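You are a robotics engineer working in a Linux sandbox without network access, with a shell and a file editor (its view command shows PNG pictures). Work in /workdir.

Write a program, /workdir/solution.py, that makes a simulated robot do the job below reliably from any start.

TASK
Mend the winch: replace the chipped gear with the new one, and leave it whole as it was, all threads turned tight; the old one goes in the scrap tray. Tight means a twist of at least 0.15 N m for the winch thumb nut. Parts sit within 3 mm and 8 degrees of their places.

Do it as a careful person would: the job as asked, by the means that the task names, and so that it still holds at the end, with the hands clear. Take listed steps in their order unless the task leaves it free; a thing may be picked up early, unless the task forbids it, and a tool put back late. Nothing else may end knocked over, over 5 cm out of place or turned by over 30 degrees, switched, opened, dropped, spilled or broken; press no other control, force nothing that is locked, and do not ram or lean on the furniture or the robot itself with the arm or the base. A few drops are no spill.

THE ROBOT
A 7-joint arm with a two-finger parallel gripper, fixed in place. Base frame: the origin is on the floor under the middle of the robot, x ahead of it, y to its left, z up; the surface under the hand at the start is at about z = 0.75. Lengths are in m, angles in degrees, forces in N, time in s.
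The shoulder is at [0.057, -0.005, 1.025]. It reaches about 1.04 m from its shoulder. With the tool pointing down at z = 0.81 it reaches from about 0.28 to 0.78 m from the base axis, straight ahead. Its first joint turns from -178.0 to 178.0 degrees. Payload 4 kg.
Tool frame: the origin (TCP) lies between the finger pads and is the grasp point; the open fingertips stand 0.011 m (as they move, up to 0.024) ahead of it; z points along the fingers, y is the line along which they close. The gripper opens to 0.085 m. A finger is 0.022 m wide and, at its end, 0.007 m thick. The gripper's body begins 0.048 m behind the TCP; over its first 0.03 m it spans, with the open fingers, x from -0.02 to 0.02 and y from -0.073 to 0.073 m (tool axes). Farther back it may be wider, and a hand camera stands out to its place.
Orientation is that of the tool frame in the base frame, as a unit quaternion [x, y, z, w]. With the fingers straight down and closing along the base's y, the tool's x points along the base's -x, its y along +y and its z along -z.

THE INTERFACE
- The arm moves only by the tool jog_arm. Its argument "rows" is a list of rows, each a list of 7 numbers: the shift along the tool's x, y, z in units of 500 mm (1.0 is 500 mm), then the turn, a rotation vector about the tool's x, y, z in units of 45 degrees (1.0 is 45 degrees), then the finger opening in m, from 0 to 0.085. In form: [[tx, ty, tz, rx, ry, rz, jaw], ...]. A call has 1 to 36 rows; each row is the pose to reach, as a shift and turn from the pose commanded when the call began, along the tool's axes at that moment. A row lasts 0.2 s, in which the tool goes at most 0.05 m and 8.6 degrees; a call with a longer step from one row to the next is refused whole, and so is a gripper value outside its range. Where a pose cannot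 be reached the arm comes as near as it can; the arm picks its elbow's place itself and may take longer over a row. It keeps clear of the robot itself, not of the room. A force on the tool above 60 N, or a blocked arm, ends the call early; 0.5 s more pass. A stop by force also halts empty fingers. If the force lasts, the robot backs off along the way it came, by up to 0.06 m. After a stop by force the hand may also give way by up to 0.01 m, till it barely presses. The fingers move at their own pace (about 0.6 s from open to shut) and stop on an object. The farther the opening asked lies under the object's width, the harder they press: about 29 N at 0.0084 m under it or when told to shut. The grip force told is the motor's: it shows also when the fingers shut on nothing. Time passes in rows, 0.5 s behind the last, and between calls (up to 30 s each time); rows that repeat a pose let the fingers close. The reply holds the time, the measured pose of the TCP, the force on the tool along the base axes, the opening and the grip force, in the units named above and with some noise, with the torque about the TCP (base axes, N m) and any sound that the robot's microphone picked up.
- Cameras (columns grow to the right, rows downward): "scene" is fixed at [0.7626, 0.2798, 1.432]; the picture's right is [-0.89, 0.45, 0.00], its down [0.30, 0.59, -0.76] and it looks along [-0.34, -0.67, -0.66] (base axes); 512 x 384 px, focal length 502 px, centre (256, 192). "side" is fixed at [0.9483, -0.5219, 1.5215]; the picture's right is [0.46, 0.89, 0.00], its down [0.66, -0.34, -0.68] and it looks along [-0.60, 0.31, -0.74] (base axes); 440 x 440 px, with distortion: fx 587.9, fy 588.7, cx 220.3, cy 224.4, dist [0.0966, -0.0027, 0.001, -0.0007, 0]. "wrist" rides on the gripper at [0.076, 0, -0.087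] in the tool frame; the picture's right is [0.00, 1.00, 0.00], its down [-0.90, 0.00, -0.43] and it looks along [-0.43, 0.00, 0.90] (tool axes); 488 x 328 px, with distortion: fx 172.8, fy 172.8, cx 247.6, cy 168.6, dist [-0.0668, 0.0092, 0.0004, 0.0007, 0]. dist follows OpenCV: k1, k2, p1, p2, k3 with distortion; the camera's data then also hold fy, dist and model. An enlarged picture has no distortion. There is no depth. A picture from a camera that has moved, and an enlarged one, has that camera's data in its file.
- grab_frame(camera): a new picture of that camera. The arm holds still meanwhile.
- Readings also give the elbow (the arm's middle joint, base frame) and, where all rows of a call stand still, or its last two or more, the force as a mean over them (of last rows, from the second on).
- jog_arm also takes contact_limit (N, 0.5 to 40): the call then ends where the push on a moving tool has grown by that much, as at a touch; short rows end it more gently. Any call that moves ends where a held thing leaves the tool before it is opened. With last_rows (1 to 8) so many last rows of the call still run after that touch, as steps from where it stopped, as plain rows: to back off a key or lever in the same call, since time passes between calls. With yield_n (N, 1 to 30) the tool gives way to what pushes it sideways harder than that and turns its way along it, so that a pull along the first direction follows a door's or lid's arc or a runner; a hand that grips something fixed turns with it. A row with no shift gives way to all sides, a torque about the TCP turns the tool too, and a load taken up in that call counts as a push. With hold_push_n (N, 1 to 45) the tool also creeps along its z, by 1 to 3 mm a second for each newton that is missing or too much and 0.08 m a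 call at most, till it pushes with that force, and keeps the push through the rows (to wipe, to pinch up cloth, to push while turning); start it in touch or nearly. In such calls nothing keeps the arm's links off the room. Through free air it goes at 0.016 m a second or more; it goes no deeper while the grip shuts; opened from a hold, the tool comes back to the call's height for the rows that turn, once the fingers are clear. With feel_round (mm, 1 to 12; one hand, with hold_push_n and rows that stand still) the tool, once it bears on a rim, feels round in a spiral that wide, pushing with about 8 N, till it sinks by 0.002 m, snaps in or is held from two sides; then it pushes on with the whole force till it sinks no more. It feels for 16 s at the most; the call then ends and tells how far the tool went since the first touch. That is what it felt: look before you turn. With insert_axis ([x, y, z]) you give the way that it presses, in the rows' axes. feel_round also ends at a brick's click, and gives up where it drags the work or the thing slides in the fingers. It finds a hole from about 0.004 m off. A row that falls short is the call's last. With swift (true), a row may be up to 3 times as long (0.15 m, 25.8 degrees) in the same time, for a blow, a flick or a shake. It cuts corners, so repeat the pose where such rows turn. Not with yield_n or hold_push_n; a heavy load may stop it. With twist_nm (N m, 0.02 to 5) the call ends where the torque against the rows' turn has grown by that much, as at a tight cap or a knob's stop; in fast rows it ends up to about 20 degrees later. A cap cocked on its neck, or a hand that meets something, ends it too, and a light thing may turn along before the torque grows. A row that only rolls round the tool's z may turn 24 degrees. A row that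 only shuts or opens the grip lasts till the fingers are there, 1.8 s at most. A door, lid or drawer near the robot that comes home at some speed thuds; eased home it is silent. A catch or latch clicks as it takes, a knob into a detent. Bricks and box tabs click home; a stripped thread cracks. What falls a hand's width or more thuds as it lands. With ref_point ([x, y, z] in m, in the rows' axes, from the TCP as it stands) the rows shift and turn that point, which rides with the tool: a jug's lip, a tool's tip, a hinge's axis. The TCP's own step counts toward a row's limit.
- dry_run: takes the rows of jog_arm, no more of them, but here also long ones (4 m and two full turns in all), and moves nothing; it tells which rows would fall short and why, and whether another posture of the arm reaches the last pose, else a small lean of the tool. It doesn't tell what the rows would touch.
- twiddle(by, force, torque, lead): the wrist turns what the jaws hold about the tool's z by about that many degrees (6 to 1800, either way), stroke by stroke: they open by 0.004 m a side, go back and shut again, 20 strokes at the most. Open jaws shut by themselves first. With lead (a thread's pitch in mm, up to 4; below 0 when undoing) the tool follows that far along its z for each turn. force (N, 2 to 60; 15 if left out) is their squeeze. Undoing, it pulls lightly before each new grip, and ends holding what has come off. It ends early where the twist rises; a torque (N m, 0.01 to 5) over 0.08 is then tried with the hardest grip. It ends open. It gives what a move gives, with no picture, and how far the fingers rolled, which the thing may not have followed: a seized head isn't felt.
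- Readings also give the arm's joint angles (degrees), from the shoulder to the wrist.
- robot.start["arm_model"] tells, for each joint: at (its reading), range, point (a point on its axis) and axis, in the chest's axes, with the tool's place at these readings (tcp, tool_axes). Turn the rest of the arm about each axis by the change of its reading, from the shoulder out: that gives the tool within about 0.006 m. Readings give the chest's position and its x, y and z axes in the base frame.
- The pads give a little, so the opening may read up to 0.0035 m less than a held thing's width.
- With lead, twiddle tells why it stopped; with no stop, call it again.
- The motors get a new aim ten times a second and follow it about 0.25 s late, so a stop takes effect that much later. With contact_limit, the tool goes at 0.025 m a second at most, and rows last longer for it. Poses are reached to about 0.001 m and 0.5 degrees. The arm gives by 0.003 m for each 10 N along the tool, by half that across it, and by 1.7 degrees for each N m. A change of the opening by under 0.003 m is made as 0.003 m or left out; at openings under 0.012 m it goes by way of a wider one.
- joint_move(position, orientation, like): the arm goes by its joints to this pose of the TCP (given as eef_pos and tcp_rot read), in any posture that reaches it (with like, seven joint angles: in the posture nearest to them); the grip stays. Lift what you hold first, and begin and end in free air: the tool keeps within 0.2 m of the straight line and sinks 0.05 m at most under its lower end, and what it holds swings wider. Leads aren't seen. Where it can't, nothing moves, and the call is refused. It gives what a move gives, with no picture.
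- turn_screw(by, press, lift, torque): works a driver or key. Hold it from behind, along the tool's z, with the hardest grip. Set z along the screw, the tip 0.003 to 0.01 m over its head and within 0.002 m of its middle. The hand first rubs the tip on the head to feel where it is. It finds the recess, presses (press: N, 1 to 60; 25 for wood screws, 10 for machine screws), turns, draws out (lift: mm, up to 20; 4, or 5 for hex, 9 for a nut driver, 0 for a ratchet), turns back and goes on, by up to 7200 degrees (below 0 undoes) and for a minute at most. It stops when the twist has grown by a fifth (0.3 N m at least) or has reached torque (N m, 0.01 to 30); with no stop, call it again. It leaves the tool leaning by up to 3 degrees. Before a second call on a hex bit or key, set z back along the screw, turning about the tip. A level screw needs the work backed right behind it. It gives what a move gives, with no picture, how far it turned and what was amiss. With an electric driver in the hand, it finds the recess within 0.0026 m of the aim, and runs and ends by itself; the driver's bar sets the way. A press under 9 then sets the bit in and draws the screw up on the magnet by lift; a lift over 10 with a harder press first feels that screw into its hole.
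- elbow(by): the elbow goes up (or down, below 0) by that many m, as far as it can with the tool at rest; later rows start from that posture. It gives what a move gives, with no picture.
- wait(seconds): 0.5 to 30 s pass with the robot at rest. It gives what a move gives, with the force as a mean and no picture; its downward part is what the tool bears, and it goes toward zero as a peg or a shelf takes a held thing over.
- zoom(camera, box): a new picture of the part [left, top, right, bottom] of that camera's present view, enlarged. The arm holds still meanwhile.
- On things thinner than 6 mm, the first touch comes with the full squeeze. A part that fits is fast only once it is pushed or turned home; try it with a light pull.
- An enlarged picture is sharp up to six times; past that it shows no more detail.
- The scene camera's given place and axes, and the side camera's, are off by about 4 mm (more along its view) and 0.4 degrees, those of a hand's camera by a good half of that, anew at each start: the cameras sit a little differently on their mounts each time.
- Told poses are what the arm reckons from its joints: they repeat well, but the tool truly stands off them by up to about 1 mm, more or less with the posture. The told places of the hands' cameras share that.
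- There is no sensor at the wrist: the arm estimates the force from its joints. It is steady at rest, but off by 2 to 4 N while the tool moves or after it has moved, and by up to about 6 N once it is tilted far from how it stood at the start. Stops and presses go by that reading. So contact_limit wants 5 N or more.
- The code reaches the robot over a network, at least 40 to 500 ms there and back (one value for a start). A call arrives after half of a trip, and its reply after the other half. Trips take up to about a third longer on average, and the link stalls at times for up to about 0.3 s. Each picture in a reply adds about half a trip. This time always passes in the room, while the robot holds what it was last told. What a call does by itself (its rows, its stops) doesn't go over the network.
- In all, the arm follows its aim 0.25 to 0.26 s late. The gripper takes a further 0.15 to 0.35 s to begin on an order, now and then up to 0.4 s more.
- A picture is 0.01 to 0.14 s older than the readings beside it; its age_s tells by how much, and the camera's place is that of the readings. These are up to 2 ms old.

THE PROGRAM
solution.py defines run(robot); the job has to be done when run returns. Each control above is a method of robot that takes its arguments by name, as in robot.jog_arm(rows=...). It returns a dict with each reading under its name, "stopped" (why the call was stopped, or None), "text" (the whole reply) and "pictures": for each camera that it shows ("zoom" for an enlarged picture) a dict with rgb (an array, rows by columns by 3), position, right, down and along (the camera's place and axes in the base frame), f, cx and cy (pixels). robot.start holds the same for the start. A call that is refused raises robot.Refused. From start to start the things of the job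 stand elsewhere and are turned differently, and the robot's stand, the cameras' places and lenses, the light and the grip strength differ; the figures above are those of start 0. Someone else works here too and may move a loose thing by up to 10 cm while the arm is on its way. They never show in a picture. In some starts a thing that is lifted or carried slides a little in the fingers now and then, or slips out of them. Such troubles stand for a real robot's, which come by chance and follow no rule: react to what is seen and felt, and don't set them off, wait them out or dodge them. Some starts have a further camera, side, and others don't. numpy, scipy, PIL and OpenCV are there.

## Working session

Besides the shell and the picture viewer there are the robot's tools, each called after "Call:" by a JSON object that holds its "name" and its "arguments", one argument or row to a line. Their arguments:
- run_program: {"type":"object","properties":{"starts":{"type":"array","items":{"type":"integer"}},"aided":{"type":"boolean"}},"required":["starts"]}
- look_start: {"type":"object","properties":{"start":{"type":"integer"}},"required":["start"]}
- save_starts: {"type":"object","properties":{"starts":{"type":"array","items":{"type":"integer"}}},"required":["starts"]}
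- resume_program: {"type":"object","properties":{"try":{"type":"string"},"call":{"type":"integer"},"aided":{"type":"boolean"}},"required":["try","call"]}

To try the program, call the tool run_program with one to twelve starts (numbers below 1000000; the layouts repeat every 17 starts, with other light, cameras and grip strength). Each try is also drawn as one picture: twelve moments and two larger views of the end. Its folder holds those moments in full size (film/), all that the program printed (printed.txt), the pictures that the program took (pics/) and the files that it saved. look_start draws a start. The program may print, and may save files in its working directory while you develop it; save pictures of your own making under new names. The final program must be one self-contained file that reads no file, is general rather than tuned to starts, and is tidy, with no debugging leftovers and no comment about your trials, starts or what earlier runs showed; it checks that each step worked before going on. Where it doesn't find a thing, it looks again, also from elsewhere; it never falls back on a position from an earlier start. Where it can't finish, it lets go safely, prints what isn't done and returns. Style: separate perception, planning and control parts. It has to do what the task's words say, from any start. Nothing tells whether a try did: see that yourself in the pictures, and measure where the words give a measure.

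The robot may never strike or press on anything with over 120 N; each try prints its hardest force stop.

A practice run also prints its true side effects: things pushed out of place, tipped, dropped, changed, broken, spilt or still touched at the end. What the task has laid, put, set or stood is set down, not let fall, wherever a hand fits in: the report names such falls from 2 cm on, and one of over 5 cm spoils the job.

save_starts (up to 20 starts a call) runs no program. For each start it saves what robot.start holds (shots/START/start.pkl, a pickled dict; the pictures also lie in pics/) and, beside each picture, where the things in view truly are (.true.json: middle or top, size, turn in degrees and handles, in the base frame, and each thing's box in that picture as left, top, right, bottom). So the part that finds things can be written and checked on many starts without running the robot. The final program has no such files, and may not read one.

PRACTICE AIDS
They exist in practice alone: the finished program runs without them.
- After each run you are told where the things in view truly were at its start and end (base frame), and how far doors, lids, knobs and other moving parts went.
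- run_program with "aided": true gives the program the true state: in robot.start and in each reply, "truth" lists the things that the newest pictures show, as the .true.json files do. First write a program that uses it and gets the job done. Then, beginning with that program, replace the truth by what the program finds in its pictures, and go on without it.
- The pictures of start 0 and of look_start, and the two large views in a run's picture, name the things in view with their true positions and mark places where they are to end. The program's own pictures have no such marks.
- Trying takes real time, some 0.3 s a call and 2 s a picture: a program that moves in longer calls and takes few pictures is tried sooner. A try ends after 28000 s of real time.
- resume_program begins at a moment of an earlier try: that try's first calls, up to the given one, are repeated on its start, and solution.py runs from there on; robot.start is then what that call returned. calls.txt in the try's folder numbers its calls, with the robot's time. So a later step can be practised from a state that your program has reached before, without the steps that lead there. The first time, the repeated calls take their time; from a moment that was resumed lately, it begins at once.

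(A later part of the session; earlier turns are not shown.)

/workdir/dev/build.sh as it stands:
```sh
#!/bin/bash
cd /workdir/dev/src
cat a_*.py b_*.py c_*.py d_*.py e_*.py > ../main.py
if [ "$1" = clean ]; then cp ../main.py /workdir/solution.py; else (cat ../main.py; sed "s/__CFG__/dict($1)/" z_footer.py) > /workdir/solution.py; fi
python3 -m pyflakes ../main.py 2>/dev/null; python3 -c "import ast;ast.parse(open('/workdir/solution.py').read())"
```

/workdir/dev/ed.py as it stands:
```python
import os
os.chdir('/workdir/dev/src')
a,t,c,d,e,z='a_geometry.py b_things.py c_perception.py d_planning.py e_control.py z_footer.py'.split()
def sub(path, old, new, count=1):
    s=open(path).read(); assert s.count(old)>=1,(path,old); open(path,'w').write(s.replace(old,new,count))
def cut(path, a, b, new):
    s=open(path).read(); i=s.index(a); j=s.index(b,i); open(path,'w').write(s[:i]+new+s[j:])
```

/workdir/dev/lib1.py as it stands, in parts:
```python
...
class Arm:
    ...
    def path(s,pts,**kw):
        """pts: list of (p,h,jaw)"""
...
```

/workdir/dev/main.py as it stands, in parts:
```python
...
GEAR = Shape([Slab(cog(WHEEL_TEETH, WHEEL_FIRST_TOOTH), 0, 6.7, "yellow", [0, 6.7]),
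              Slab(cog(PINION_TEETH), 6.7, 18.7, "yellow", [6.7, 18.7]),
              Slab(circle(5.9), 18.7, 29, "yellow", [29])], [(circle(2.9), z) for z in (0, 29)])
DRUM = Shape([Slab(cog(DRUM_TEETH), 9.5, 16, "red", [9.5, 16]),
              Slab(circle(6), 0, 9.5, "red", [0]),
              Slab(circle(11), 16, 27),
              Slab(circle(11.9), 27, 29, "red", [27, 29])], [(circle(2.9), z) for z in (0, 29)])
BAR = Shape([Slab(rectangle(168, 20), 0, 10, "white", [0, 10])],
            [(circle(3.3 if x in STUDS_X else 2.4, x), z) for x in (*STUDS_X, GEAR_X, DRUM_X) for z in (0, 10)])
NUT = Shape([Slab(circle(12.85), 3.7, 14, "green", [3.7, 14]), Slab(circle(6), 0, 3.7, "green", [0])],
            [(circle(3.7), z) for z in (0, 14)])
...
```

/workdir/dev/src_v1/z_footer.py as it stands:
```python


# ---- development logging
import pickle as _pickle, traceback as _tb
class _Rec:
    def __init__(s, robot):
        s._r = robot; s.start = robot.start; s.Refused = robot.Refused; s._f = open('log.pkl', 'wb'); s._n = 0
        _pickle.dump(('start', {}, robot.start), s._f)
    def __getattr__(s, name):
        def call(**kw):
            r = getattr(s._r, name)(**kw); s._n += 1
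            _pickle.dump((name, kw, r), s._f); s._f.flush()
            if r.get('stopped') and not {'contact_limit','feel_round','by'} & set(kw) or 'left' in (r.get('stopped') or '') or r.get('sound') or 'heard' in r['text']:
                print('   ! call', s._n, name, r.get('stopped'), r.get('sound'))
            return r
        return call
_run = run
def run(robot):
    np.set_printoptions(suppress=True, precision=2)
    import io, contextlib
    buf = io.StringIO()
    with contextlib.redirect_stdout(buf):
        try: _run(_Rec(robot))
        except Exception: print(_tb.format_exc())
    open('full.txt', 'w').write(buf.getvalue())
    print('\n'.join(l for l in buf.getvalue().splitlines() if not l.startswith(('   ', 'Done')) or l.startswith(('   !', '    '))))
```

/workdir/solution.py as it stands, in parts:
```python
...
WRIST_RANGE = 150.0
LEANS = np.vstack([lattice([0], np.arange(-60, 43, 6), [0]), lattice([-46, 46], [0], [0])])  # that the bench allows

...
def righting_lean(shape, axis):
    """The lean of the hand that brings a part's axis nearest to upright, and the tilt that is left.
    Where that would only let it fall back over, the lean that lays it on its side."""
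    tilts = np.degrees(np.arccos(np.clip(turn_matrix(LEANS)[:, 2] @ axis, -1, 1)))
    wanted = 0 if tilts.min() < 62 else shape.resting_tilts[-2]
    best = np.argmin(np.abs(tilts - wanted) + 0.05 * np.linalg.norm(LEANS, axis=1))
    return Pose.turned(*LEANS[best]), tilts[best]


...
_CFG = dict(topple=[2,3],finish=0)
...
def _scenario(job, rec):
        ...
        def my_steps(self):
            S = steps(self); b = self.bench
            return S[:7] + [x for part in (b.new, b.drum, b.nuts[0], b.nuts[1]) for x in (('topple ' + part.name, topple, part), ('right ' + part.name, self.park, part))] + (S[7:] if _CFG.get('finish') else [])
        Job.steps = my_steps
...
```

```bash
cd /workdir && dev/build.sh clean && wc solution.py && grep -n "Grasp(\|plan_parking\|find_lying DRUM" runs/025_start23/full.txt | grep -n -i "drum\|parking" | cut -c1-220 | tail -50
```

```text
 1662  9772 82815 solution.py
3:19:   73/189s plan_parking  -> <[ 380.9 -415.   776.3] yaw 96.7 lean [0. 0.]> (0.4s)
6:27:   110/303s plan_parking  -> <[ 190.9 -415.   776.4] yaw 84.3 lean [0. 0.]> (0.4s)
9:34:   126/326s plan_parking  -> <[ 240.9 -385.   775.6] yaw -30.1 lean [0. 0.]> (0.2s)
10:38:   132/337s plan_grasp drum gear -> Grasp(<[ 267.  -495.   827.4] yaw 0.0 lean [0. 0.]> 24 True) (0.0s)
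11:40:   134/339s plan_grasp drum gear -> Grasp(<[ 266.7 -494.8  827.4] yaw 0.0 lean [0. 0.]> 24 True) (0.0s)
12:41:   141/349s plan_parking  -> <[ 291.  -595.   791.2] yaw -0.3 lean [0. 0.]> (0.3s)
16:53:   173/401s plan_parking  -> <[ 500.9 -475.   775.8] yaw -31.8 lean [  0. -60.]> (0.3s)
18:57:   197/465s plan_parking  -> <[ 510.9 -475.   781.9] yaw -20.4 lean [  0. -60.]> (0.3s)
20:62:   220/526s plan_parking  -> <[ 510.9 -475.   778. ] yaw -19.4 lean [  0. -60.]> (0.3s)
22:66:   244/589s plan_parking  -> <[ 510.9 -475.   780.1] yaw -11.7 lean [  0. -60.]> (0.3s)
25:73:   267/644s plan_parking  -> <[ 500.9 -475.   793.2] yaw 15.1 lean [0. 0.]> (0.3s)
26:77:   273/654s plan_grasp drum gear -> Grasp(<[ 288.7 -597.5  775.3] yaw -143.1 lean [ 0. 30.]> 55 False) (1.8s)
27:78:   280/674s plan_parking  -> <[ 100.9 -375.   780.2] yaw 156.9 lean [  0. -60.]> (0.3s)
28:80:   295/704s find_lying DRUM near [  90. -370.  779.] TRUE [  90. -368.  778.] t90 y66.0 -> <[  76.3 -362.4  777.5] yaw 65.9 lean [89.7  0.8]> 0.85 0.78 (9.7s)
29:81:   295/704s plan_grasp drum gear -> Grasp(<[  85.1 -368.4  785.1] yaw 152.4 lean [-15.7  29.5]> 55 False) (0.9s)
30:82:   306/737s plan_parking  -> <[  50.9 -355.   769.5] yaw 152.5 lean [  0. -60.]> (0.3s)
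31:84:   320/764s find_lying DRUM near [  44. -351.  767.] TRUE [  45. -352.  764.] t180 y31.0 -> <[  43.9 -351.9  779.3] yaw -156.2 lean [  43.2 -174.4]> 0.93 0.86 (8.9s)
32:86:   320/764s plan_grasp drum gear -> Grasp(<[  43.9 -351.9  779.4] yaw -112.3 lean [0.2 0.3]> 55 False) (1.3s)
33:87:   327/791s plan_parking  -> <[  10.9 -375.   780.1] yaw -172.4 lean [ 0. 42.]> (0.2s)
34:89:   340/816s find_lying DRUM near [  20. -374.  770.] TRUE [  38. -370.  764.] t180 y-33.0 -> <[  37.5 -370.1  779.6] yaw -41.7 lean [-146.1 -104.7]> 0.93 0.87 (9.9s)
35:90:   340/816s plan_grasp drum gear -> Grasp(<[  37.5 -370.1  779.6] yaw -111.1 lean [-0.1  0.2]> 55 False) (1.3s)
36:91:   349/845s plan_parking  -> <[ 100.9 -375.   780.1] yaw 158.8 lean [ -0. -42.]> (0.3s)
37:93:   363/870s find_lying DRUM near [  92. -371.  771.] TRUE [  78. -364.  764.] t180 y-122.0 -> <[  77.4 -364.2  779.4] yaw 152.3 lean [172.5 -50.2]> 0.93 0.81 (9.2s)
38:94:   363/870s plan_grasp drum gear -> Grasp(<[  77.4 -364.2  779.4] yaw -133.9 lean [-0.   0.3]> 55 False) (1.4s)
39:95:   373/900s plan_parking  -> <[  90.9 -375.   780. ] yaw 166.5 lean [ -0. -42.]> (0.3s)
40:97:   386/925s find_lying DRUM near [  82. -372.  771.] TRUE [  67. -369.  764.] t180 y177.0 -> <[  65.7 -368.5  779.4] yaw -107.1 lean [-118.8 -134.8]> 0.93 0.85 (9.6s)
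41:98:   386/925s plan_grasp drum gear -> Grasp(<[  65.7 -368.5  779.5] yaw -148.5 lean [0.  0.3]> 55 False) (1.5s)
42:99:   398/957s plan_parking  -> <[  10.9 -375.   780.1] yaw -178.2 lean [-0. 42.]> (0.3s)
43:101:   411/981s find_lying DRUM near [  20. -375.  770.] TRUE [  37. -372.  764.] t180 y144.0 -> <[  36.7 -371.9  779.2] yaw -128.2 lean [ -18.6 -178.8]> 0.93 0.85 (9.3s)
44:102:   411/981s plan_grasp drum gear -> Grasp(<[  36.7 -371.9  779.3] yaw -149.2 lean [-0.1  0.2]> 55 False) (1.7s)
45:103:   418/1009s plan_parking  -> <[ 100.9 -375.   780. ] yaw 151.3 lean [  0. -42.]> (0.3s)
46:105:   431/1034s find_lying DRUM near [  93. -371.  771.] TRUE [  74. -360.  764.] t180 y78.0 -> <[  73.  -359.8  779.6] yaw 139.4 lean [ 103.4 -147.1]> 0.93 0.84 (9.4s)
47:106:   431/1034s plan_grasp drum gear -> Grasp(<[  73.  -359.8  779.7] yaw -50.5 lean [ 0.1 -0.1]> 55 False) (1.4s)
48:107:   438/1059s plan_parking  -> <[  10.9 -375.   780.1] yaw 9.2 lean [  0. -42.]> (0.3s)
49:109:   451/1085s find_lying DRUM near [  21. -373.  770.] TRUE [  21. -374.  769.] t141 y130.0 -> <[  10.5 -375.2  780.3] yaw 96.6 lean [140.4   6.8]> 0.94 0.80 (8.5s)
50:111:   467/1120s find_lying DRUM near [  10. -372.  762.] TRUE [  21. -374.  769.] t141 y130.0 -> <[  10.5 -375.3  780.4] yaw 97.0 lean [140.5   6.4]> 0.94 0.80 (8.5s)
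51:112:   467/1120s plan_grasp drum gear -> Grasp(<[  31.1 -376.5  783. ] yaw -177.5 lean [-10.8 -51.1]> 55 False) (0.9s)
52:113:   474/1145s plan_parking  -> <[  90.9 -375.   784.3] yaw -57.7 lean [-0. 42.]> (0.2s)
53:115:   488/1176s find_lying DRUM near [  84. -364.  771.] TRUE [  86. -373.  764.] t0 y160.0 -> <[  85.4 -373.2  749.7] yaw -68.0 lean [0.2 0.2]> 0.91 0.86 (9.3s)
54:116:   488/1176s plan_grasp drum gear -> Grasp(<[  85.4 -373.2  791.4] yaw -30.0 lean [0. 0.]> 24 True) (0.1s)
55:118:   491/1192s plan_grasp drum gear -> Grasp(<[  85.5 -373.2  791.4] yaw -30.0 lean [0. 0.]> 24 True) (0.0s)
56:119:   497/1201s plan_parking  -> <[ 100.9 -385.   792.5] yaw -30.3 lean [0. 0.]> (0.3s)
58:124:   512/1227s plan_parking  -> <[ 410.9 -385.   771.3] yaw -13.6 lean [  0. -60.]> (0.3s)
60:128:   533/1276s plan_parking  -> <[ 410.9 -395.   771.3] yaw -14.5 lean [ -0. -60.]> (0.3s)
62:134:   557/1334s plan_parking  -> <[ 280.9 -355.   771.4] yaw 30.5 lean [ -0. -60.]> (0.4s)
64:138:   581/1386s plan_parking  -> <[ 290.9 -355.   771.4] yaw 28.7 lean [  0. -60.]> (0.3s)
66:142:   602/1432s plan_parking  -> <[ 370.9 -405.   773.4] yaw -61.6 lean [0. 0.]> (0.2s)
68:147:   626/1480s plan_parking  -> <[ 390.9 -385.   771.3] yaw -7.0 lean [  0. -60.]> (0.2s)
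71:153:   649/1526s plan_parking  -> <[ 390.9 -405.   776.8] yaw 14.7 lean [0. 0.]> (0.3s)
```

Call:
{"name": "run_program", "arguments": {
  "starts": [101,202,303,404]
}}

```text
start 101: the program ran to its end; ended at 836 s after 343 calls; force stops 0; side effects: none; picture: runs/026_start101/film.png
truly, at the start (base frame, m): new gear middle [0.228, -0.516, 0.764], turned -146.0 degrees; drum gear middle [0.268, -0.645, 0.8], turned 180.0 degrees; bridge bar middle [0.292, -0.645, 0.821], turned 180.0 degrees; winch thumb nut middle [0.364, -0.645, 0.833], turned 180.0 degrees; winch thumb nut middle [0.22, -0.645, 0.833], turned 180.0 degrees; chipped gear middle [0.304, -0.645, 0.8], turned 180.0 degrees; scrap tray top [0.111, -0.622, 0.754], turned 118.0 degrees; scrap tray middle [0.111, -0.622, 0.762], turned 118.0 degrees
truly, at the end (base frame, m): new gear middle [0.304, -0.645, 0.8], turned 138.0 degrees; drum gear middle [0.268, -0.645, 0.8], turned 179.0 degrees; bridge bar middle [0.292, -0.645, 0.821], turned 180.0 degrees; winch thumb nut middle [0.364, -0.645, 0.833], turned 16.0 degrees; winch thumb nut middle [0.22, -0.645, 0.833], turned 10.0 degrees; chipped gear middle [0.106, -0.624, 0.768], turned 165.0 degrees; scrap tray top [0.111, -0.622, 0.754], turned 118.0 degrees; dynamo crank middle [0.386, -0.757, 0.818], turned to 0.0 degrees (shut 0.0, open 360.0); hand dynamo middle [0.42, -0.76, 0.773], turned 175.0 degrees; scrap tray middle [0.111, -0.622, 0.762], turned 118.0 degrees; propeller middle [0.271, -0.889, 0.81], turned -172.0 degrees; fan switch middle [0.177, -0.913, 0.776], turned to -14.0 degrees (shut -14.0, open 14.0); battery fan model middle [0.235, -0.935, 0.786], turned -172.0 degrees; propeller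 middle [0.39, -0.958, 0.812], turned 138.0 degrees; double-a battery middle [0.23, -0.948, 0.768], turned -82.0 degrees; double-a battery middle [0.215, -0.954, 0.768], turned 98.0 degrees
truly, parts that move: dynamo crank turns from 0 (shut) to 360 (open) degrees: 0 at the start, 0 to 0 on the way, 0 at the end; fan switch turns from -14 (shut) to 14 (open) degrees: -14 at the start, -14 to -14 on the way, -14 at the end; lamp head turns from 0 (shut) to 60 (open) degrees: -0 at the start, -0 to -0 on the way, -0 at the end; fan second spring slides from 0 (shut) to 9 (open) mm: 8.4 at the start, 8.4 to 8.4 on the way, 8.4 at the end
Done: find the winch
Done: look over the bench
Done: take off the first thumb nut
Done: take off the second thumb nut
Done: take off the bridge bar
Done: take off the drum gear
Done: put the chipped gear in the scrap tray
Done: fit the new gear
Done: fit the drum gear
Done: fit the bridge bar
Done: screw the first thumb nut on tight
Done: screw the second thumb nut on tight
Done: check that the chipped gear is still in the tray
The winch is mended.

start 202: the program ran to its end; ended at 807 s after 328 calls; force stops 0; side effects: none; picture: runs/026_start202/film.png
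truly, at the start (base frame, m): new gear middle [0.281, -0.51, 0.764], turned -109.0 degrees; drum gear middle [0.218, -0.645, 0.8], turned 180.0 degrees; bridge bar middle [0.242, -0.645, 0.821], turned 180.0 degrees; winch thumb nut middle [0.314, -0.645, 0.833], turned 180.0 degrees; winch thumb nut middle [0.17, -0.645, 0.833], turned 180.0 degrees; chipped gear middle [0.254, -0.645, 0.8], turned 180.0 degrees; scrap tray top [0.032, -0.658, 0.754], turned -155.0 degrees; scrap tray middle [0.032, -0.658, 0.762], turned -155.0 degrees
truly, at the end (base frame, m): new gear middle [0.253, -0.645, 0.8], turned 180.0 degrees; drum gear middle [0.218, -0.645, 0.8], turned -167.0 degrees; bridge bar middle [0.241, -0.645, 0.821], turned 180.0 degrees; winch thumb nut middle [0.314, -0.645, 0.833], turned 26.0 degrees; winch thumb nut middle [0.17, -0.645, 0.833], turned 24.0 degrees; chipped gear middle [0.032, -0.656, 0.768], turned 161.0 degrees; scrap tray top [0.032, -0.658, 0.754], turned -155.0 degrees; dynamo crank middle [0.336, -0.757, 0.818], turned to 0.0 degrees (shut 0.0, open 360.0); hand dynamo middle [0.37, -0.76, 0.773], turned 175.0 degrees; propeller middle [0.221, -0.889, 0.81], turned -172.0 degrees; scrap tray middle [0.032, -0.658, 0.762], turned -155.0 degrees; fan switch middle [0.127, -0.913, 0.776], turned to -14.0 degrees (shut -14.0, open 14.0); battery fan model middle [0.185, -0.935, 0.786], turned -172.0 degrees; propeller middle [0.34, -0.958, 0.812], turned 138.0 degrees; double-a battery middle [0.18, -0.948, 0.768], turned -82.0 degrees; double-a battery middle [0.165, -0.954, 0.768], turned 98.0 degrees
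truly, parts that move: dynamo crank turns from 0 (shut) to 360 (open) degrees: 0 at the start, 0 to 0 on the way, 0 at the end; fan switch turns from -14 (shut) to 14 (open) degrees: -14 at the start, -14 to -14 on the way, -14 at the end; fan second spring slides from 0 (shut) to 9 (open) mm: 8.4 at the start, 8.4 to 8.4 on the way, 8.4 at the end; lamp head turns from 0 (shut) to 60 (open) degrees: -0 at the start, -0 to -0 on the way, -0 at the end
Done: find the winch
Done: look over the bench
Done: take off the first thumb nut
Done: take off the second thumb nut
Done: take off the bridge bar
Done: take off the drum gear
Done: put the chipped gear in the scrap tray
Done: fit the new gear
Done: fit the drum gear
Done: fit the bridge bar
Done: screw the first thumb nut on tight
Done: screw the second thumb nut on tight
Done: check that the chipped gear is still in the tray
The winch is mended.

start 303: the program ran to its end; ended at 744 s after 326 calls; force stops 0; side effects: none; picture: runs/026_start303/film.png
truly, at the start (base frame, m): new gear middle [0.345, -0.391, 0.764], turned 6.0 degrees; drum gear middle [0.168, -0.495, 0.8], turned -180.0 degrees; bridge bar middle [0.192, -0.495, 0.821], turned -180.0 degrees; winch thumb nut middle [0.264, -0.495, 0.833], turned -180.0 degrees; winch thumb nut middle [0.12, -0.495, 0.833], turned -180.0 degrees; chipped gear middle [0.204, -0.495, 0.8], turned -180.0 degrees; scrap tray top [0.051, -0.409, 0.754], turned -147.0 degrees; scrap tray middle [0.051, -0.409, 0.762], turned -147.0 degrees; dynamo crank middle [0.287, -0.607, 0.818], turned to 0.0 degrees (shut 0.0, open 360.0); propeller middle [0.171, -0.739, 0.81], turned -172.0 degrees
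truly, at the end (base frame, m): new gear middle [0.204, -0.495, 0.8], turned -15.0 degrees; drum gear middle [0.168, -0.495, 0.8], turned -174.0 degrees; bridge bar middle [0.192, -0.496, 0.821], turned -180.0 degrees; winch thumb nut middle [0.264, -0.495, 0.833], turned 26.0 degrees; winch thumb nut middle [0.12, -0.495, 0.833], turned 8.0 degrees; chipped gear middle [0.052, -0.408, 0.768], turned 165.0 degrees; scrap tray top [0.051, -0.409, 0.754], turned -147.0 degrees; dynamo crank middle [0.287, -0.607, 0.818], turned to 0.0 degrees (shut 0.0, open 360.0); hand dynamo middle [0.32, -0.61, 0.773], turned 175.0 degrees; scrap tray middle [0.051, -0.409, 0.762], turned -147.0 degrees; propeller middle [0.171, -0.739, 0.81], turned -172.0 degrees; fan switch middle [0.077, -0.763, 0.776], turned to -14.0 degrees (shut -14.0, open 14.0); propeller middle [0.291, -0.808, 0.812], turned 138.0 degrees; battery fan model middle [0.135, -0.785, 0.786], turned -172.0 degrees; double-a battery middle [0.13, -0.798, 0.768], turned -82.0 degrees; double-a battery middle [0.116, -0.804, 0.768], turned 98.0 degrees
truly, parts that move: dynamo crank turns from 0 (shut) to 360 (open) degrees: 0 at the start, 0 to 0 on the way, 0 at the end; fan switch turns from -14 (shut) to 14 (open) degrees: -14 at the start, -14 to -14 on the way, -14 at the end; lamp head turns from 0 (shut) to 60 (open) degrees: -0 at the start, -0 to -0 on the way, -0 at the end; fan second spring slides from 0 (shut) to 9 (open) mm: 8.4 at the start, 8.4 to 8.4 on the way, 8.4 at the end
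Done: find the winch
Done: look over the bench
Done: take off the first thumb nut
Done: take off the second thumb nut
Done: take off the bridge bar
Done: take off the drum gear
Done: put the chipped gear in the scrap tray
Done: fit the new gear
Done: fit the drum gear
Done: fit the bridge bar
Done: screw the first thumb nut on tight
Done: screw the second thumb nut on tight
Done: check that the chipped gear is still in the tray
The winch is mended.

start 404: the program ran to its end; ended at 811 s after 327 calls; force stops 0; side effects: none; picture: runs/026_start404/film.png
truly, at the start (base frame, m): new gear middle [0.344, -0.597, 0.764], turned -155.0 degrees; drum gear middle [0.168, -0.645, 0.8], turned -180.0 degrees; bridge bar middle [0.192, -0.645, 0.821], turned -180.0 degrees; winch thumb nut middle [0.264, -0.645, 0.833], turned -180.0 degrees; winch thumb nut middle [0.12, -0.645, 0.833], turned -180.0 degrees; chipped gear middle [0.204, -0.645, 0.8], turned -180.0 degrees; scrap tray top [0.132, -0.531, 0.754], turned -97.0 degrees
truly, at the end (base frame, m): new gear middle [0.204, -0.645, 0.8], turned -165.0 degrees; drum gear middle [0.168, -0.645, 0.8], turned -159.0 degrees; bridge bar middle [0.191, -0.645, 0.821], turned 180.0 degrees; winch thumb nut middle [0.264, -0.645, 0.833], turned 31.0 degrees; winch thumb nut middle [0.12, -0.645, 0.833], turned -1.0 degrees; chipped gear middle [0.131, -0.533, 0.768], turned 176.0 degrees; scrap tray top [0.132, -0.531, 0.754], turned -97.0 degrees; dynamo crank middle [0.287, -0.757, 0.818], turned to 0.0 degrees (shut 0.0, open 360.0); hand dynamo middle [0.32, -0.76, 0.773], turned 175.0 degrees; scrap tray middle [0.132, -0.531, 0.762], turned -97.0 degrees; propeller middle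 [0.171, -0.889, 0.81], turned -172.0 degrees; fan switch middle [0.077, -0.913, 0.776], turned to -14.0 degrees (shut -14.0, open 14.0); propeller middle [0.291, -0.958, 0.812], turned 138.0 degrees; battery fan model middle [0.135, -0.935, 0.786], turned -172.0 degrees; double-a battery middle [0.13, -0.948, 0.768], turned -82.0 degrees; double-a battery middle [0.116, -0.954, 0.768], turned 98.0 degrees
truly, parts that move: dynamo crank turns from 0 (shut) to 360 (open) degrees: 0 at the start, 0 to 0 on the way, 0 at the end; fan switch turns from -14 (shut) to 14 (open) degrees: -14 at the start, -14 to -14 on the way, -14 at the end; fan second spring slides from 0 (shut) to 9 (open) mm: 8.4 at the start, 8.4 to 8.4 on the way, 8.4 at the end
Done: find the winch
Done: look over the bench
Done: take off the first thumb nut
Done: take off the second thumb nut
Done: take off the bridge bar
Done: take off the drum gear
Done: put the chipped gear in the scrap tray
Done: fit the new gear
Done: fit the drum gear
Done: fit the bridge bar
Done: screw the first thumb nut on tight
Done: screw the second thumb nut on tight
Done: check that the chipped gear is still in the tray
The winch is mended.
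```

View /workdir/runs/026_start404/film.png

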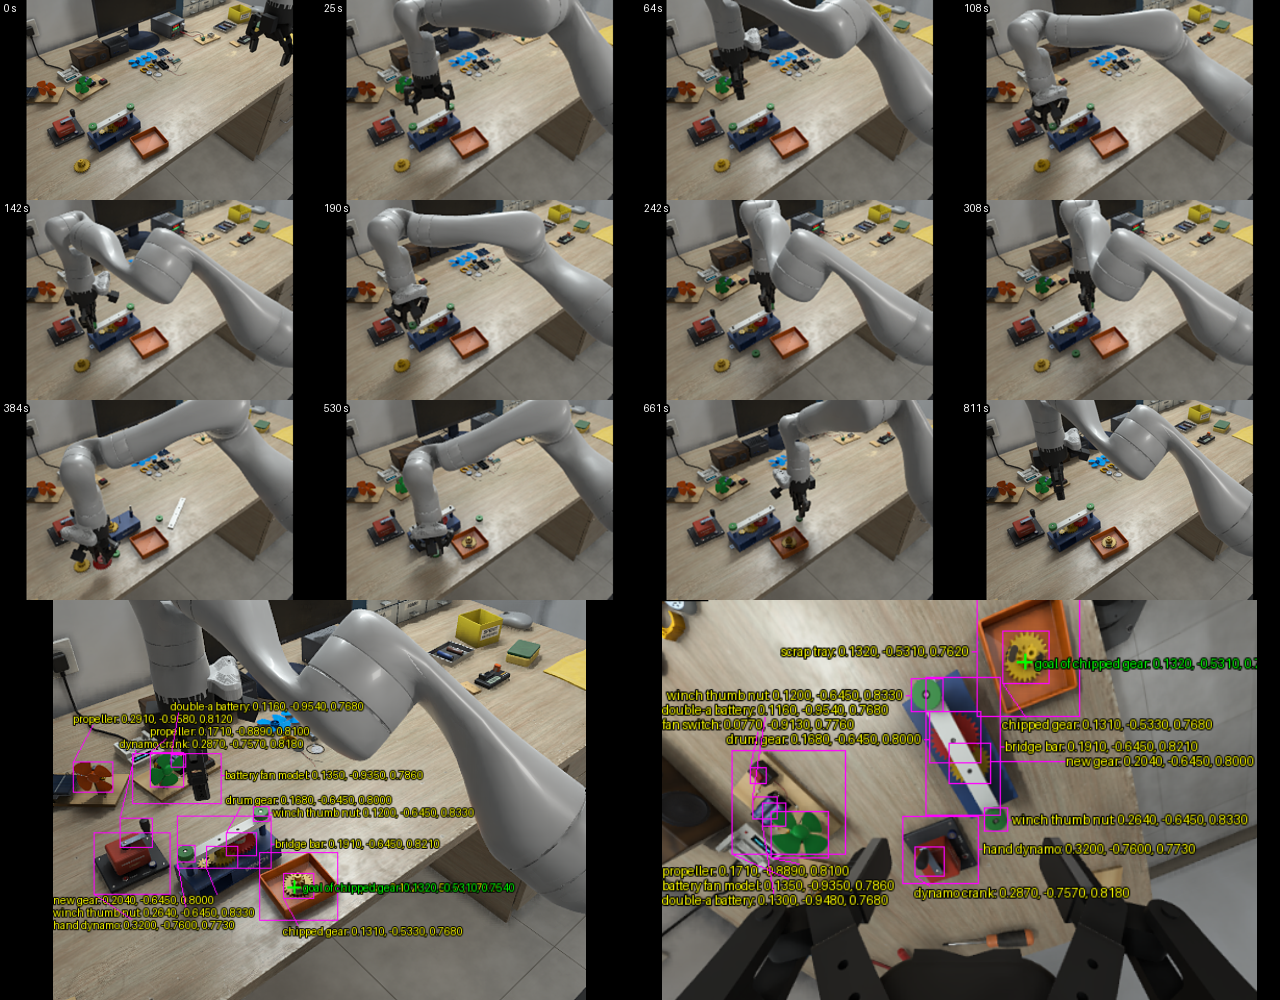

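```bash
cd /workdir && ls runs/026_start404 runs/026_start404/film; grep -n "twiddle" runs/026_start404/calls.txt | cut -c1-400
```

```text
runs/026_start404:
calls.txt
film
film.png
pics
printed.txt
solution.py

runs/026_start404/film:
00_0s.png
01_25s.png
02_64s.png
03_108s.png
04_142s.png
05_190s.png
06_242s.png
07_308s.png
08_384s.png
09_530s.png
10_661s.png
11_811s.png
268:268 651.0 s twiddle
316:316 793.1 s twiddle
```

```bash
cd /workdir && for f in runs/02[0-5]*/full.txt; do if grep -q "find_lying DRUM" $f; then echo == $f; grep -n -A2 "find_lying DRUM" $f | grep -i "drum\|parking" | cut -c1-200 | head -24; fi; done | grep -v "025_start23" | head -120; python3 - <<'E'
import sys; sys.path.insert(0,'/workdir/dev')
from main import *
for s,n in((GEAR,'g'),(DRUM,'d'),(NUT,'n'),(BAR,'b')): print(n,s.resting_tilts)
E
```

```text
== runs/021_start12/full.txt
75:   318/693s find_lying DRUM near [ 211. -572.  762.] TRUE [ 209. -574.  764.] t0 y-180.0 -> <[ 209.2 -573.8  750.7] yaw -103.7 lean [0.2 0.1]> 0.86 0.85 (2.5s)
76-   318/693s plan_grasp drum gear -> Grasp(<[ 209.2 -573.8  792. ] yaw 30.0 lean [0. 0.]> 24 True) (0.1s)
77-   320/697s pinpoint DRUM -> <[ 209.  -573.8  750.1] yaw -103.7 lean [0. 0.]> 0.95 (0.4s)
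== runs/022_start13/full.txt
105:   386/903s find_lying DRUM near [ -95. -516.  778.] TRUE [ -77. -535.  764.] t180 y-93.0 -> <[ -76.3 -534.7  778.8] yaw 132.0 lean [ 122.5 -131.5]> 0.88 0.80 (9.0s)
106-   386/903s plan_grasp drum gear -> Grasp(<[ -76.3 -534.7  778.9] yaw 145.0 lean [-0.1  0.2]> 55 False) (1.6s)
107-   393/926s plan_parking  -> <[ -86.2 -522.2  778.1] yaw 145.3 lean [0. 0.]> (0.3s)
109:   406/949s find_lying DRUM near [ -87. -522.  766.] TRUE [ -87. -522.  764.] t180 y-93.0 -> <[ -86.  -521.2  778.5] yaw 75.0 lean [143.9 107.7]> 0.88 0.82 (8.5s)
110-Done: topple drum gear
111-   406/949s plan_grasp drum gear -> Grasp(<[ -77.8 -522.4  775.6] yaw -8.1 lean [ 0.1 39.8]> 55 False) (1.6s)
114:   428/1007s find_lying DRUM near [  35. -564.  776.] TRUE [  -2. -562.  765.] t4 y-100.0 -> <[  -2.3 -561.3  750. ] yaw 128.0 lean [ 3.3 -1.2]> 0.86 0.74 (9.4s)
115-   428/1007s plan_grasp drum gear -> Grasp(<[  -2.3 -561.3  791. ] yaw -15.4 lean [0. 0.]> 24 True) (0.1s)
116-   431/1024s pinpoint DRUM -> <[  -1.6 -560.8  749.1] yaw 127.4 lean [ 0. -0.]> 0.51 (0.4s)
117:   439/1038s find_lying DRUM near [  -2. -561.  762.] TRUE [  -2. -562.  765.] t4 y-100.0 -> <[  -2.5 -561.6  750. ] yaw 114.1 lean [ 3.9 -0.6]> 0.86 0.78 (8.9s)
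118-   439/1038s plan_grasp drum gear -> Grasp(<[  -2.5 -561.6  791. ] yaw -15.4 lean [0. 0.]> 24 True) (0.1s)
119-   445/1062s plan_parking  -> <[  33.4 -573.1  790.9] yaw -15.5 lean [0. 0.]> (0.2s)
== runs/022_start15/full.txt
71:   249/630s find_lying DRUM near [ 273. -522.  771.] TRUE [ 271. -523.  769.] t141 y22.0 -> <[ 280.1 -522.7  779.7] yaw -88.6 lean [140.8   2.6]> 0.91 0.80 (8.9s)
72-Done: topple drum gear
73-   249/630s plan_grasp drum gear -> Grasp(<[ 263.7 -523.4  779.5] yaw -177.5 lean [ 0.  40.8]> 55 False) (0.9s)
76:   269/684s find_lying DRUM near [ 241. -526.  765.] TRUE [ 248. -526.  764.] t0 y168.0 -> <[ 247.4 -526.6  750. ] yaw -46.9 lean [ 0.3 -0.2]> 0.88 0.83 (9.4s)
77-   269/684s plan_grasp drum gear -> Grasp(<[ 247.4 -526.6  791.4] yaw -0.4 lean [0. 0.]> 24 True) (0.1s)
78-   271/697s pinpoint DRUM -> <[ 247.1 -526.4  749.5] yaw -47.0 lean [ 0. -0.]> 0.90 (0.4s)
== runs/024_start19/full.txt
49:   204/523s find_lying DRUM near [ 106. -605.  762.] TRUE [ 117. -611.  800.] t0 y154.0 -> <[ 116.5 -610.2  785.9] yaw 160.6 lean [-0.4 -0.1]> 0.90 0.78 (6.8s)
50-   204/523s plan_grasp drum gear -> Grasp(<[ 116.4 -610.5  828.3] yaw -99.4 lean [-0.   0.4]> 24 False) (1.5s)
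51-   206/537s pinpoint DRUM -> <[ 116.8 -610.4  785.9] yaw 160.4 lean [-0.4 -0.1]> 0.91 (0.3s)
105:   398/926s find_lying DRUM near [  78. -585.  762.] TRUE [  81. -590.  768.] t156 y118.0 -> <[  86.6 -586.7  781.6] yaw 150.2 lean [-118.8  100.7]> 0.93 0.84 (9.6s)
106-   398/926s plan_grasp drum gear -> Grasp(<[  81.8 -585.7  783.1] yaw 174.1 lean [12.1 18.4]> 55 False) (1.1s)
107-   406/959s plan_parking  -> <[ 112.5 -522.9  780.9] yaw 174.6 lean [ -0. -60.]> (0.3s)
109:   419/988s find_lying DRUM near [ 100. -522.  778.] TRUE [  60. -505.  764.] t180 y101.0 -> <[  59.6 -503.9  779.7] yaw -167.6 lean [ 146.8 -103.9]> 0.93 0.85 (10.5s)
110:   427/1012s find_lying DRUM near [  60. -504.  767.] TRUE [  60. -505.  764.] t180 y101.0 -> <[  59.5 -504.1  779.5] yaw -95.5 lean [  -6.6 -179.5]> 0.93 0.82 (9.7s)
111-   427/1012s plan_grasp drum gear -> Grasp(<[  60.8 -502.5  779.6] yaw -127.7 lean [-0.2  0.3]> 55 False) (1.8s)
112-   434/1040s plan_parking  -> <[ 132.6 -513.1  780.4] yaw 172.3 lean [ -0. -60.]> (0.3s)
114:   448/1071s find_lying DRUM near [ 121. -511.  776.] TRUE [  95. -507.  764.] t180 y39.0 -> <[  94.5 -505.9  779.5] yaw -154.2 lean [ 109.4 -142.6]> 0.92 0.82 (9.5s)
115:   456/1094s find_lying DRUM near [  95. -506.  767.] TRUE [  95. -507.  764.] t180 y39.0 -> <[  94.5 -506.1  779.6] yaw 169.6 lean [179.7   0.8]> 0.92 0.86 (9.4s)
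116-   456/1094s plan_grasp drum gear -> Grasp(<[ 102.  -509.5  776.6] yaw -25.0 lean [ 0.4 40.1]> 55 False) (1.8s)
117-   466/1128s plan_parking  -> <[ 142.5 -523.1  784.3] yaw -174.7 lean [  0. -60.]> (0.3s)
119:   480/1163s find_lying DRUM near [ 132. -524.  779.] TRUE [  80. -536.  764.] t180 y-117.0 -> <[  80.1 -534.   780. ] yaw -123.8 lean [  82.3 -159.7]> 0.93 0.81 (9.7s)
120:   488/1186s find_lying DRUM near [  80. -534.  767.] TRUE [  80. -536.  764.] t180 y-117.0 -> <[  80.1 -534.3  779.7] yaw 38.7 lean [-105.6  145.3]> 0.93 0.82 (10.4s)
121-   488/1186s plan_grasp drum gear -> Grasp(<[  89.5 -531.8  775.5] yaw 14.8 lean [ 0.4 39.8]> 55 False) (1.8s)
122-   495/1220s plan_parking  -> <[ 352.5 -524.3  785.7] yaw 14.8 lean [ -0. -60.]> (0.2s)
124:   509/1253s find_lying DRUM near [ 363. -523.  779.] TRUE [ 418. -519.  764.] t180 y-115.0 -> <[ 417.3 -518.1  779.5] yaw 80.5 lean [-162.7   76.4]> 0.92 0.84 (10.0s)
125:   517/1276s find_lying DRUM near [ 417. -518.  767.] TRUE [ 418. -519.  764.] t180 y-115.0 -> <[ 417.4 -517.8  779.9] yaw 41.0 lean [-179.    16.9]> 0.92 0.77 (9.9s)
126-   517/1276s plan_grasp drum gear -> Grasp(<[ 407.7 -518.8  775.7] yaw -174.5 lean [-0.2 39.9]> 55 False) (1.5s)
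127-   527/1315s plan_parking  -> <[ 362.5 -524.4  785.7] yaw 5.7 lean [  0. -60.]> (0.3s)
129:   542/1353s find_lying DRUM near [ 372. -524.  778.] TRUE [ 416. -531.  764.] t180 y53.0 -> <[ 415.5 -530.3  779.2] yaw -1.5 lean [ -75.1 -163.2]> 0.92 0.78 (10.2s)
130:   550/1377s find_lying DRUM near [ 415. -530.  766.] TRUE [ 416. -531.  764.] t180 y53.0 -> <[ 415.4 -530.   779.7] yaw 156.6 lean [-21.8 178.5]> 0.92 0.73 (9.7s)
== runs/024_start20/full.txt
78:   271/546s find_lying DRUM near [ 185. -623.  762.] TRUE [ 185. -625.  764.] t0 y163.0 -> <[ 183.9 -624.7  749.9] yaw 101.4 lean [-0.7 -0.1]> 0.90 0.78 (7.1s)
79-   271/546s plan_grasp drum gear -> Grasp(<[ 183.9 -624.7  791.8] yaw 0.1 lean [0. 0.]> 24 True) (0.0s)
80-   273/556s pinpoint DRUM -> <[ 183.1 -625.1  749.9] yaw 101.4 lean [-0. -0.]> 0.90 (0.3s)
80:   295/704s find_lying DRUM near [  90. -370.  779.] TRUE [  90. -368.  778.] t90 y66.0 -> <[  76.3 -362.4  777.5] yaw 65.9 lean [89.7  0.8]> 0.85 0.78 (9.7s)
81-   295/704s plan_grasp drum gear -> Grasp(<[  85.1 -368.4  785.1] yaw 152.4 lean [-15.7  29.5]> 55 False) (0.9s)
82-   306/737s plan_parking  -> <[  50.9 -355.   769.5] yaw 152.5 lean [  0. -60.]> (0.3s)
84:   320/764s find_lying DRUM near [  44. -351.  767.] TRUE [  45. -352.  764.] t180 y31.0 -> <[  43.9 -351.9  779.3] yaw -156.2 lean [  43.2 -174.4]> 0.93 0.86 (8.9s)
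85-Done: topple drum gear
86-   320/764s plan_grasp drum gear -> Grasp(<[  43.9 -351.9  779.4] yaw -112.3 lean [0.2 0.3]> 55 False) (1.3s)
89:   340/816s find_lying DRUM near [  20. -374.  770.] TRUE [  38. -370.  764.] t180 y-33.0 -> <[  37.5 -370.1  779.6] yaw -41.7 lean [-146.1 -104.7]> 0.93 0.87 (9.9s)
90-   340/816s plan_grasp drum gear -> Grasp(<[  37.5 -370.1  779.6] yaw -111.1 lean [-0.1  0.2]> 55 False) (1.3s)
91-   349/845s plan_parking  -> <[ 100.9 -375.   780.1] yaw 158.8 lean [ -0. -42.]> (0.3s)
93:   363/870s find_lying DRUM near [  92. -371.  771.] TRUE [  78. -364.  764.] t180 y-122.0 -> <[  77.4 -364.2  779.4] yaw 152.3 lean [172.5 -50.2]> 0.93 0.81 (9.2s)
94-   363/870s plan_grasp drum gear -> Grasp(<[  77.4 -364.2  779.4] yaw -133.9 lean [-0.   0.3]> 55 False) (1.4s)
95-   373/900s plan_parking  -> <[  90.9 -375.   780. ] yaw 166.5 lean [ -0. -42.]> (0.3s)
97:   386/925s find_lying DRUM near [  82. -372.  771.] TRUE [  67. -369.  764.] t180 y177.0 -> <[  65.7 -368.5  779.4] yaw -107.1 lean [-118.8 -134.8]> 0.93 0.85 (9.6s)
98-   386/925s plan_grasp drum gear -> Grasp(<[  65.7 -368.5  779.5] yaw -148.5 lean [0.  0.3]> 55 False) (1.5s)
99-   398/957s plan_parking  -> <[  10.9 -375.   780.1] yaw -178.2 lean [-0. 42.]> (0.3s)
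101:   411/981s find_lying DRUM near [  20. -375.  770.] TRUE [  37. -372.  764.] t180 y144.0 -> <[  36.7 -371.9  779.2] yaw -128.2 lean [ -18.6 -178.8]> 0.93 0.85 (9.3s)
102-   411/981s plan_grasp drum gear -> Grasp(<[  36.7 -371.9  779.3] yaw -149.2 lean [-0.1  0.2]> 55 False) (1.7s)
103-   418/1009s plan_parking  -> <[ 100.9 -375.   780. ] yaw 151.3 lean [  0. -42.]> (0.3s)
105:   431/1034s find_lying DRUM near [  93. -371.  771.] TRUE [  74. -360.  764.] t180 y78.0 -> <[  73.  -359.8  779.6] yaw 139.4 lean [ 103.4 -147.1]> 0.93 0.84 (9.4s)
106-   431/1034s plan_grasp drum gear -> Grasp(<[  73.  -359.8  779.7] yaw -50.5 lean [ 0.1 -0.1]> 55 False) (1.4s)
107-   438/1059s plan_parking  -> <[  10.9 -375.   780.1] yaw 9.2 lean [  0. -42.]> (0.3s)
109:   451/1085s find_lying DRUM near [  21. -373.  770.] TRUE [  21. -374.  769.] t141 y130.0 -> <[  10.5 -375.2  780.3] yaw 96.6 lean [140.4   6.8]> 0.94 0.80 (8.5s)
110-Trouble while trying to right drum gear: the drum gear does not stay upright
111:   467/1120s find_lying DRUM near [  10. -372.  762.] TRUE [  21. -374.  769.] t141 y130.0 -> <[  10.5 -375.3  780.4] yaw 97.0 lean [140.5   6.4]> 0.94 0.80 (8.5s)
== runs/025_start24/full.txt
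84:   317/733s find_lying DRUM near [ 364. -419.  779.] TRUE [ 333. -437.  764.] t180 y24.0 -> <[ 332.9 -436.3  779.1] yaw -85.5 lean [  72.1 -164.8]> 0.92 0.83 (10.3s)
85:   325/754s find_lying DRUM near [ 333. -436.  766.] TRUE [ 333. -437.  764.] t180 y24.0 -> <[ 333.  -436.1  778.7] yaw -31.3 lean [-153.9  -93.1]> 0.92 0.82 (10.2s)
86-   325/754s plan_grasp drum gear -> Grasp(<[ 333.  -436.1  778.8] yaw -90.2 lean [0.  0.1]> 55 False) (1.7s)
87-   332/782s plan_parking  -> <[ 342.7 -414.4  778.5] yaw -90.0 lean [0. 0.]> (0.2s)
89:   346/805s find_lying DRUM near [ 343. -414.  767.] TRUE [ 343. -415.  764.] t180 y24.0 -> <[ 343.7 -414.   778.9] yaw -167.1 lean [176.1 -36.5]> 0.92 0.79 (9.2s)
90-Done: topple drum gear
91-   346/805s plan_grasp drum gear -> Grasp(<[ 343.7 -414.   779. ] yaw -88.9 lean [-0.   0.1]> 55 False) (1.6s)
94:   367/860s find_lying DRUM near [ 391. -538.  769.] TRUE [ 407. -548.  764.] t180 y81.0 -> <[ 406.8 -547.7  778.9] yaw -113.3 lean [-93.9 153.5]> 0.92 0.82 (10.1s)
95-   367/860s plan_grasp drum gear -> Grasp(<[ 406.8 -547.7  779. ] yaw -81.8 lean [ 0.  -0.1]> 55 False) (1.4s)
96-   373/885s plan_parking  -> <[ 382.4 -534.5  779.7] yaw -21.9 lean [  0. -42.]> (0.3s)
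98:   386/912s find_lying DRUM near [ 392. -538.  770.] TRUE [ 392. -538.  769.] t141 y138.0 -> <[ 383.8 -533.4  779.9] yaw 68.8 lean [140.6  -3.9]> 0.93 0.76 (9.3s)
99-   386/912s plan_grasp drum gear -> Grasp(<[ 388.9 -534.4  779.4] yaw -12.9 lean [-9.7 21.4]> 55 False) (0.7s)
100-   393/939s plan_parking  -> <[ 412.4 -554.5  773.4] yaw -43.1 lean [  0. -60.]> (0.3s)
102:   407/970s find_lying DRUM near [ 419. -562.  776.] TRUE [ 408. -552.  764.] t0 y-13.0 -> <[ 408.9 -551.5  749.5] yaw 90.7 lean [-0.4  0.1]> 0.91 0.80 (9.2s)
103-   407/970s plan_grasp drum gear -> Grasp(<[ 408.9 -551.5  791.2] yaw 14.9 lean [0. 0.]> 24 True) (0.1s)
104-   410/986s pinpoint DRUM -> <[ 408.5 -551.4  749.3] yaw 90.7 lean [-0. -0.]> 0.91 (0.3s)
g [  0.  90. 131. 180.]
d [  0.  24.  90. 140. 180.]
n [  0.  28.  90. 180.]
b [  0.  90. 180.]
```

```bash
cd /workdir && cp solution.py dev/solution_v3.py && cp -r dev/src dev/src_v3 && python3 - <<'E'
exec(open('/workdir/dev/ed.py').read())
sub(d,"np.arange(-60, 43, 6)","np.arange(-66, 43, 6)")
sub(d,"wanted = 0 if tilts.min() < 62 else","wanted = 0 if tilts.min() < 76 else")
sub(z,"for part in (b.new, b.drum, b.nuts[0], b.nuts[1]) for x in","for part in [dict(g=b.new, d=b.drum, n=b.nuts[0], m=b.nuts[1])[k] for k in _CFG.get('which', 'gdnm')] for x in")
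E
dev/build.sh "topple=[2],finish=0,which='dddngd'"; cat dev/brief.sh
```

```text
#!/bin/bash
grep -v "pinpoint\|press\|scarred\|measure_grip" runs/$1/full.txt | sed 's/  */ /g;s/plan_//;s/Grasp//;s/near \[[^]]*\]//;s/ ([0-9.]*s)//;s/find_lying //;s/lean //' | cut -c1-170
```

Call:
{"name": "run_program", "arguments": {
  "starts": [19,23],
  "aided": true
}}

```text
start 19: the program ran to its end; ended at 1988 s after 778 calls; force stops 0; side effects: none; picture: runs/027_start19/film.png
truly, at the start (base frame, m): new gear middle [0.164, -0.541, 0.764], turned 108.0 degrees; drum gear middle [0.168, -0.645, 0.8], turned -180.0 degrees; bridge bar middle [0.192, -0.645, 0.821], turned -180.0 degrees; winch thumb nut middle [0.264, -0.645, 0.833], turned -180.0 degrees; winch thumb nut middle [0.12, -0.645, 0.833], turned -180.0 degrees; chipped gear middle [0.204, -0.645, 0.8], turned -180.0 degrees; scrap tray top [0.011, -0.575, 0.754], turned 22.0 degrees; scrap tray middle [0.011, -0.575, 0.762], turned 22.0 degrees
truly, at the end (base frame, m): new gear middle [0.113, -0.554, 0.764], turned 42.0 degrees; drum gear middle [-0.089, -0.593, 0.764], turned -45.0 degrees; bridge bar middle [0.352, -0.606, 0.755], turned -120.0 degrees; winch thumb nut middle [0.303, -0.565, 0.757], turned -122.0 degrees; winch thumb nut middle [0.233, -0.566, 0.757], turned 56.0 degrees; chipped gear middle [0.01, -0.573, 0.768], turned 164.0 degrees; scrap tray top [0.011, -0.575, 0.754], turned 22.0 degrees; scrap tray middle [0.011, -0.575, 0.762], turned 22.0 degrees; black motor lead middle [-0.115, -0.801, 0.751]; red motor lead middle [-0.109, -0.801, 0.751]; red holder lead middle [-0.214, -0.776, 0.751]; large pulley middle [-0.144, -0.815, 0.751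], turned 167.0 degrees; drive belt middle [-0.144, -0.82, 0.751]; round motor middle [-0.116, -0.846, 0.756], turned -180.0 degrees; black holder lead middle [-0.236, -0.805, 0.751]; flat-sided motor middle [-0.165, -0.858, 0.757], turned 174.0 degrees
truly, parts that move: dynamo crank turns from 0 (shut) to 360 (open) degrees: 0 at the start, 0 to 0 on the way, 0 at the end; fan switch turns from -14 (shut) to 14 (open) degrees: -14 at the start, -14 to -14 on the way, -14 at the end; lamp head turns from 0 (shut) to 60 (open) degrees: -0 at the start, -0 to -0 on the way, -0 at the end; fan second spring slides from 0 (shut) to 9 (open) mm: 8.4 at the start, 8.4 to 8.4 on the way, 8.4 at the end
The winch is mended.

start 23: the program ran to its end; ended at 1183 s after 520 calls; force stops 0; side effects: none; picture: runs/027_start23/film.png
truly, at the start (base frame, m): new gear middle [0.31, -0.354, 0.764], turned 88.0 degrees; drum gear middle [0.268, -0.495, 0.8], turned 180.0 degrees; bridge bar middle [0.292, -0.495, 0.821], turned 180.0 degrees; winch thumb nut middle [0.364, -0.495, 0.833], turned 180.0 degrees; winch thumb nut middle [0.22, -0.495, 0.833], turned 180.0 degrees; chipped gear middle [0.304, -0.495, 0.8], turned 180.0 degrees; scrap tray top [0.096, -0.5, 0.754], turned -111.0 degrees; dynamo crank middle [0.386, -0.607, 0.818], turned to 0.0 degrees (shut 0.0, open 360.0)
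truly, at the end (base frame, m): new gear middle [0.31, -0.354, 0.764], turned 88.0 degrees; drum gear middle [0.012, -0.384, 0.764], turned -13.0 degrees; bridge bar middle [0.432, -0.445, 0.755], turned -90.0 degrees; winch thumb nut middle [0.507, -0.478, 0.763], turned 66.0 degrees; winch thumb nut middle [0.191, -0.417, 0.757], turned 68.0 degrees; chipped gear middle [0.096, -0.499, 0.768], turned 159.0 degrees; scrap tray top [0.096, -0.5, 0.754], turned -111.0 degrees; dynamo crank middle [0.386, -0.607, 0.818], turned to 0.0 degrees (shut 0.0, open 360.0); hand dynamo middle [0.42, -0.61, 0.773], turned 175.0 degrees; plywood board middle [0.67, -0.4, 0.754], turned 166.0 degrees; cross screwdriver middle [0.68, -0.65, 0.765], turned -105.0 degrees; lamp head middle [0.514, -0.819, 0.955], turned to -0.0 degrees (shut 0.0, open 60.0); propeller middle [0.271, -0.739, 0.81], turned -172.0 degrees; solar fan model middle [0.404, -0.861, 0.788], turned 138.0 degrees; battery fan model middle [0.235, -0.785, 0.786], turned -172.0 degrees; scrap tray middle [0.096, -0.5, 0.762], turned -111.0 degrees
truly, parts that move: dynamo crank turns from 0 (shut) to 360 (open) degrees: 0 at the start, 0 to 0 on the way, 0 at the end; fan switch turns from -14 (shut) to 14 (open) degrees: -14 at the start, -14 to -14 on the way, -14 at the end; lamp head turns from 0 (shut) to 60 (open) degrees: -0 at the start, -0 to -0 on the way, -0 at the end; tilting solar panel turns from 0 (shut) to 80 (open) degrees: -0 at the start, -0 to -0 on the way, -0 at the end
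Trouble while trying to right first thumb nut: the arm cannot get there
Trouble while trying to right first thumb nut: the arm cannot get there
Trouble while trying to right first thumb nut: the arm cannot get there
Trouble while trying to right first thumb nut: the arm cannot get there
Trouble while trying to right first thumb nut: the arm cannot get there
Trouble while trying to right first thumb nut: the arm cannot get there
Not done: right first thumb nut; topple new gear; right new gear; topple drum gear; right drum gear
```

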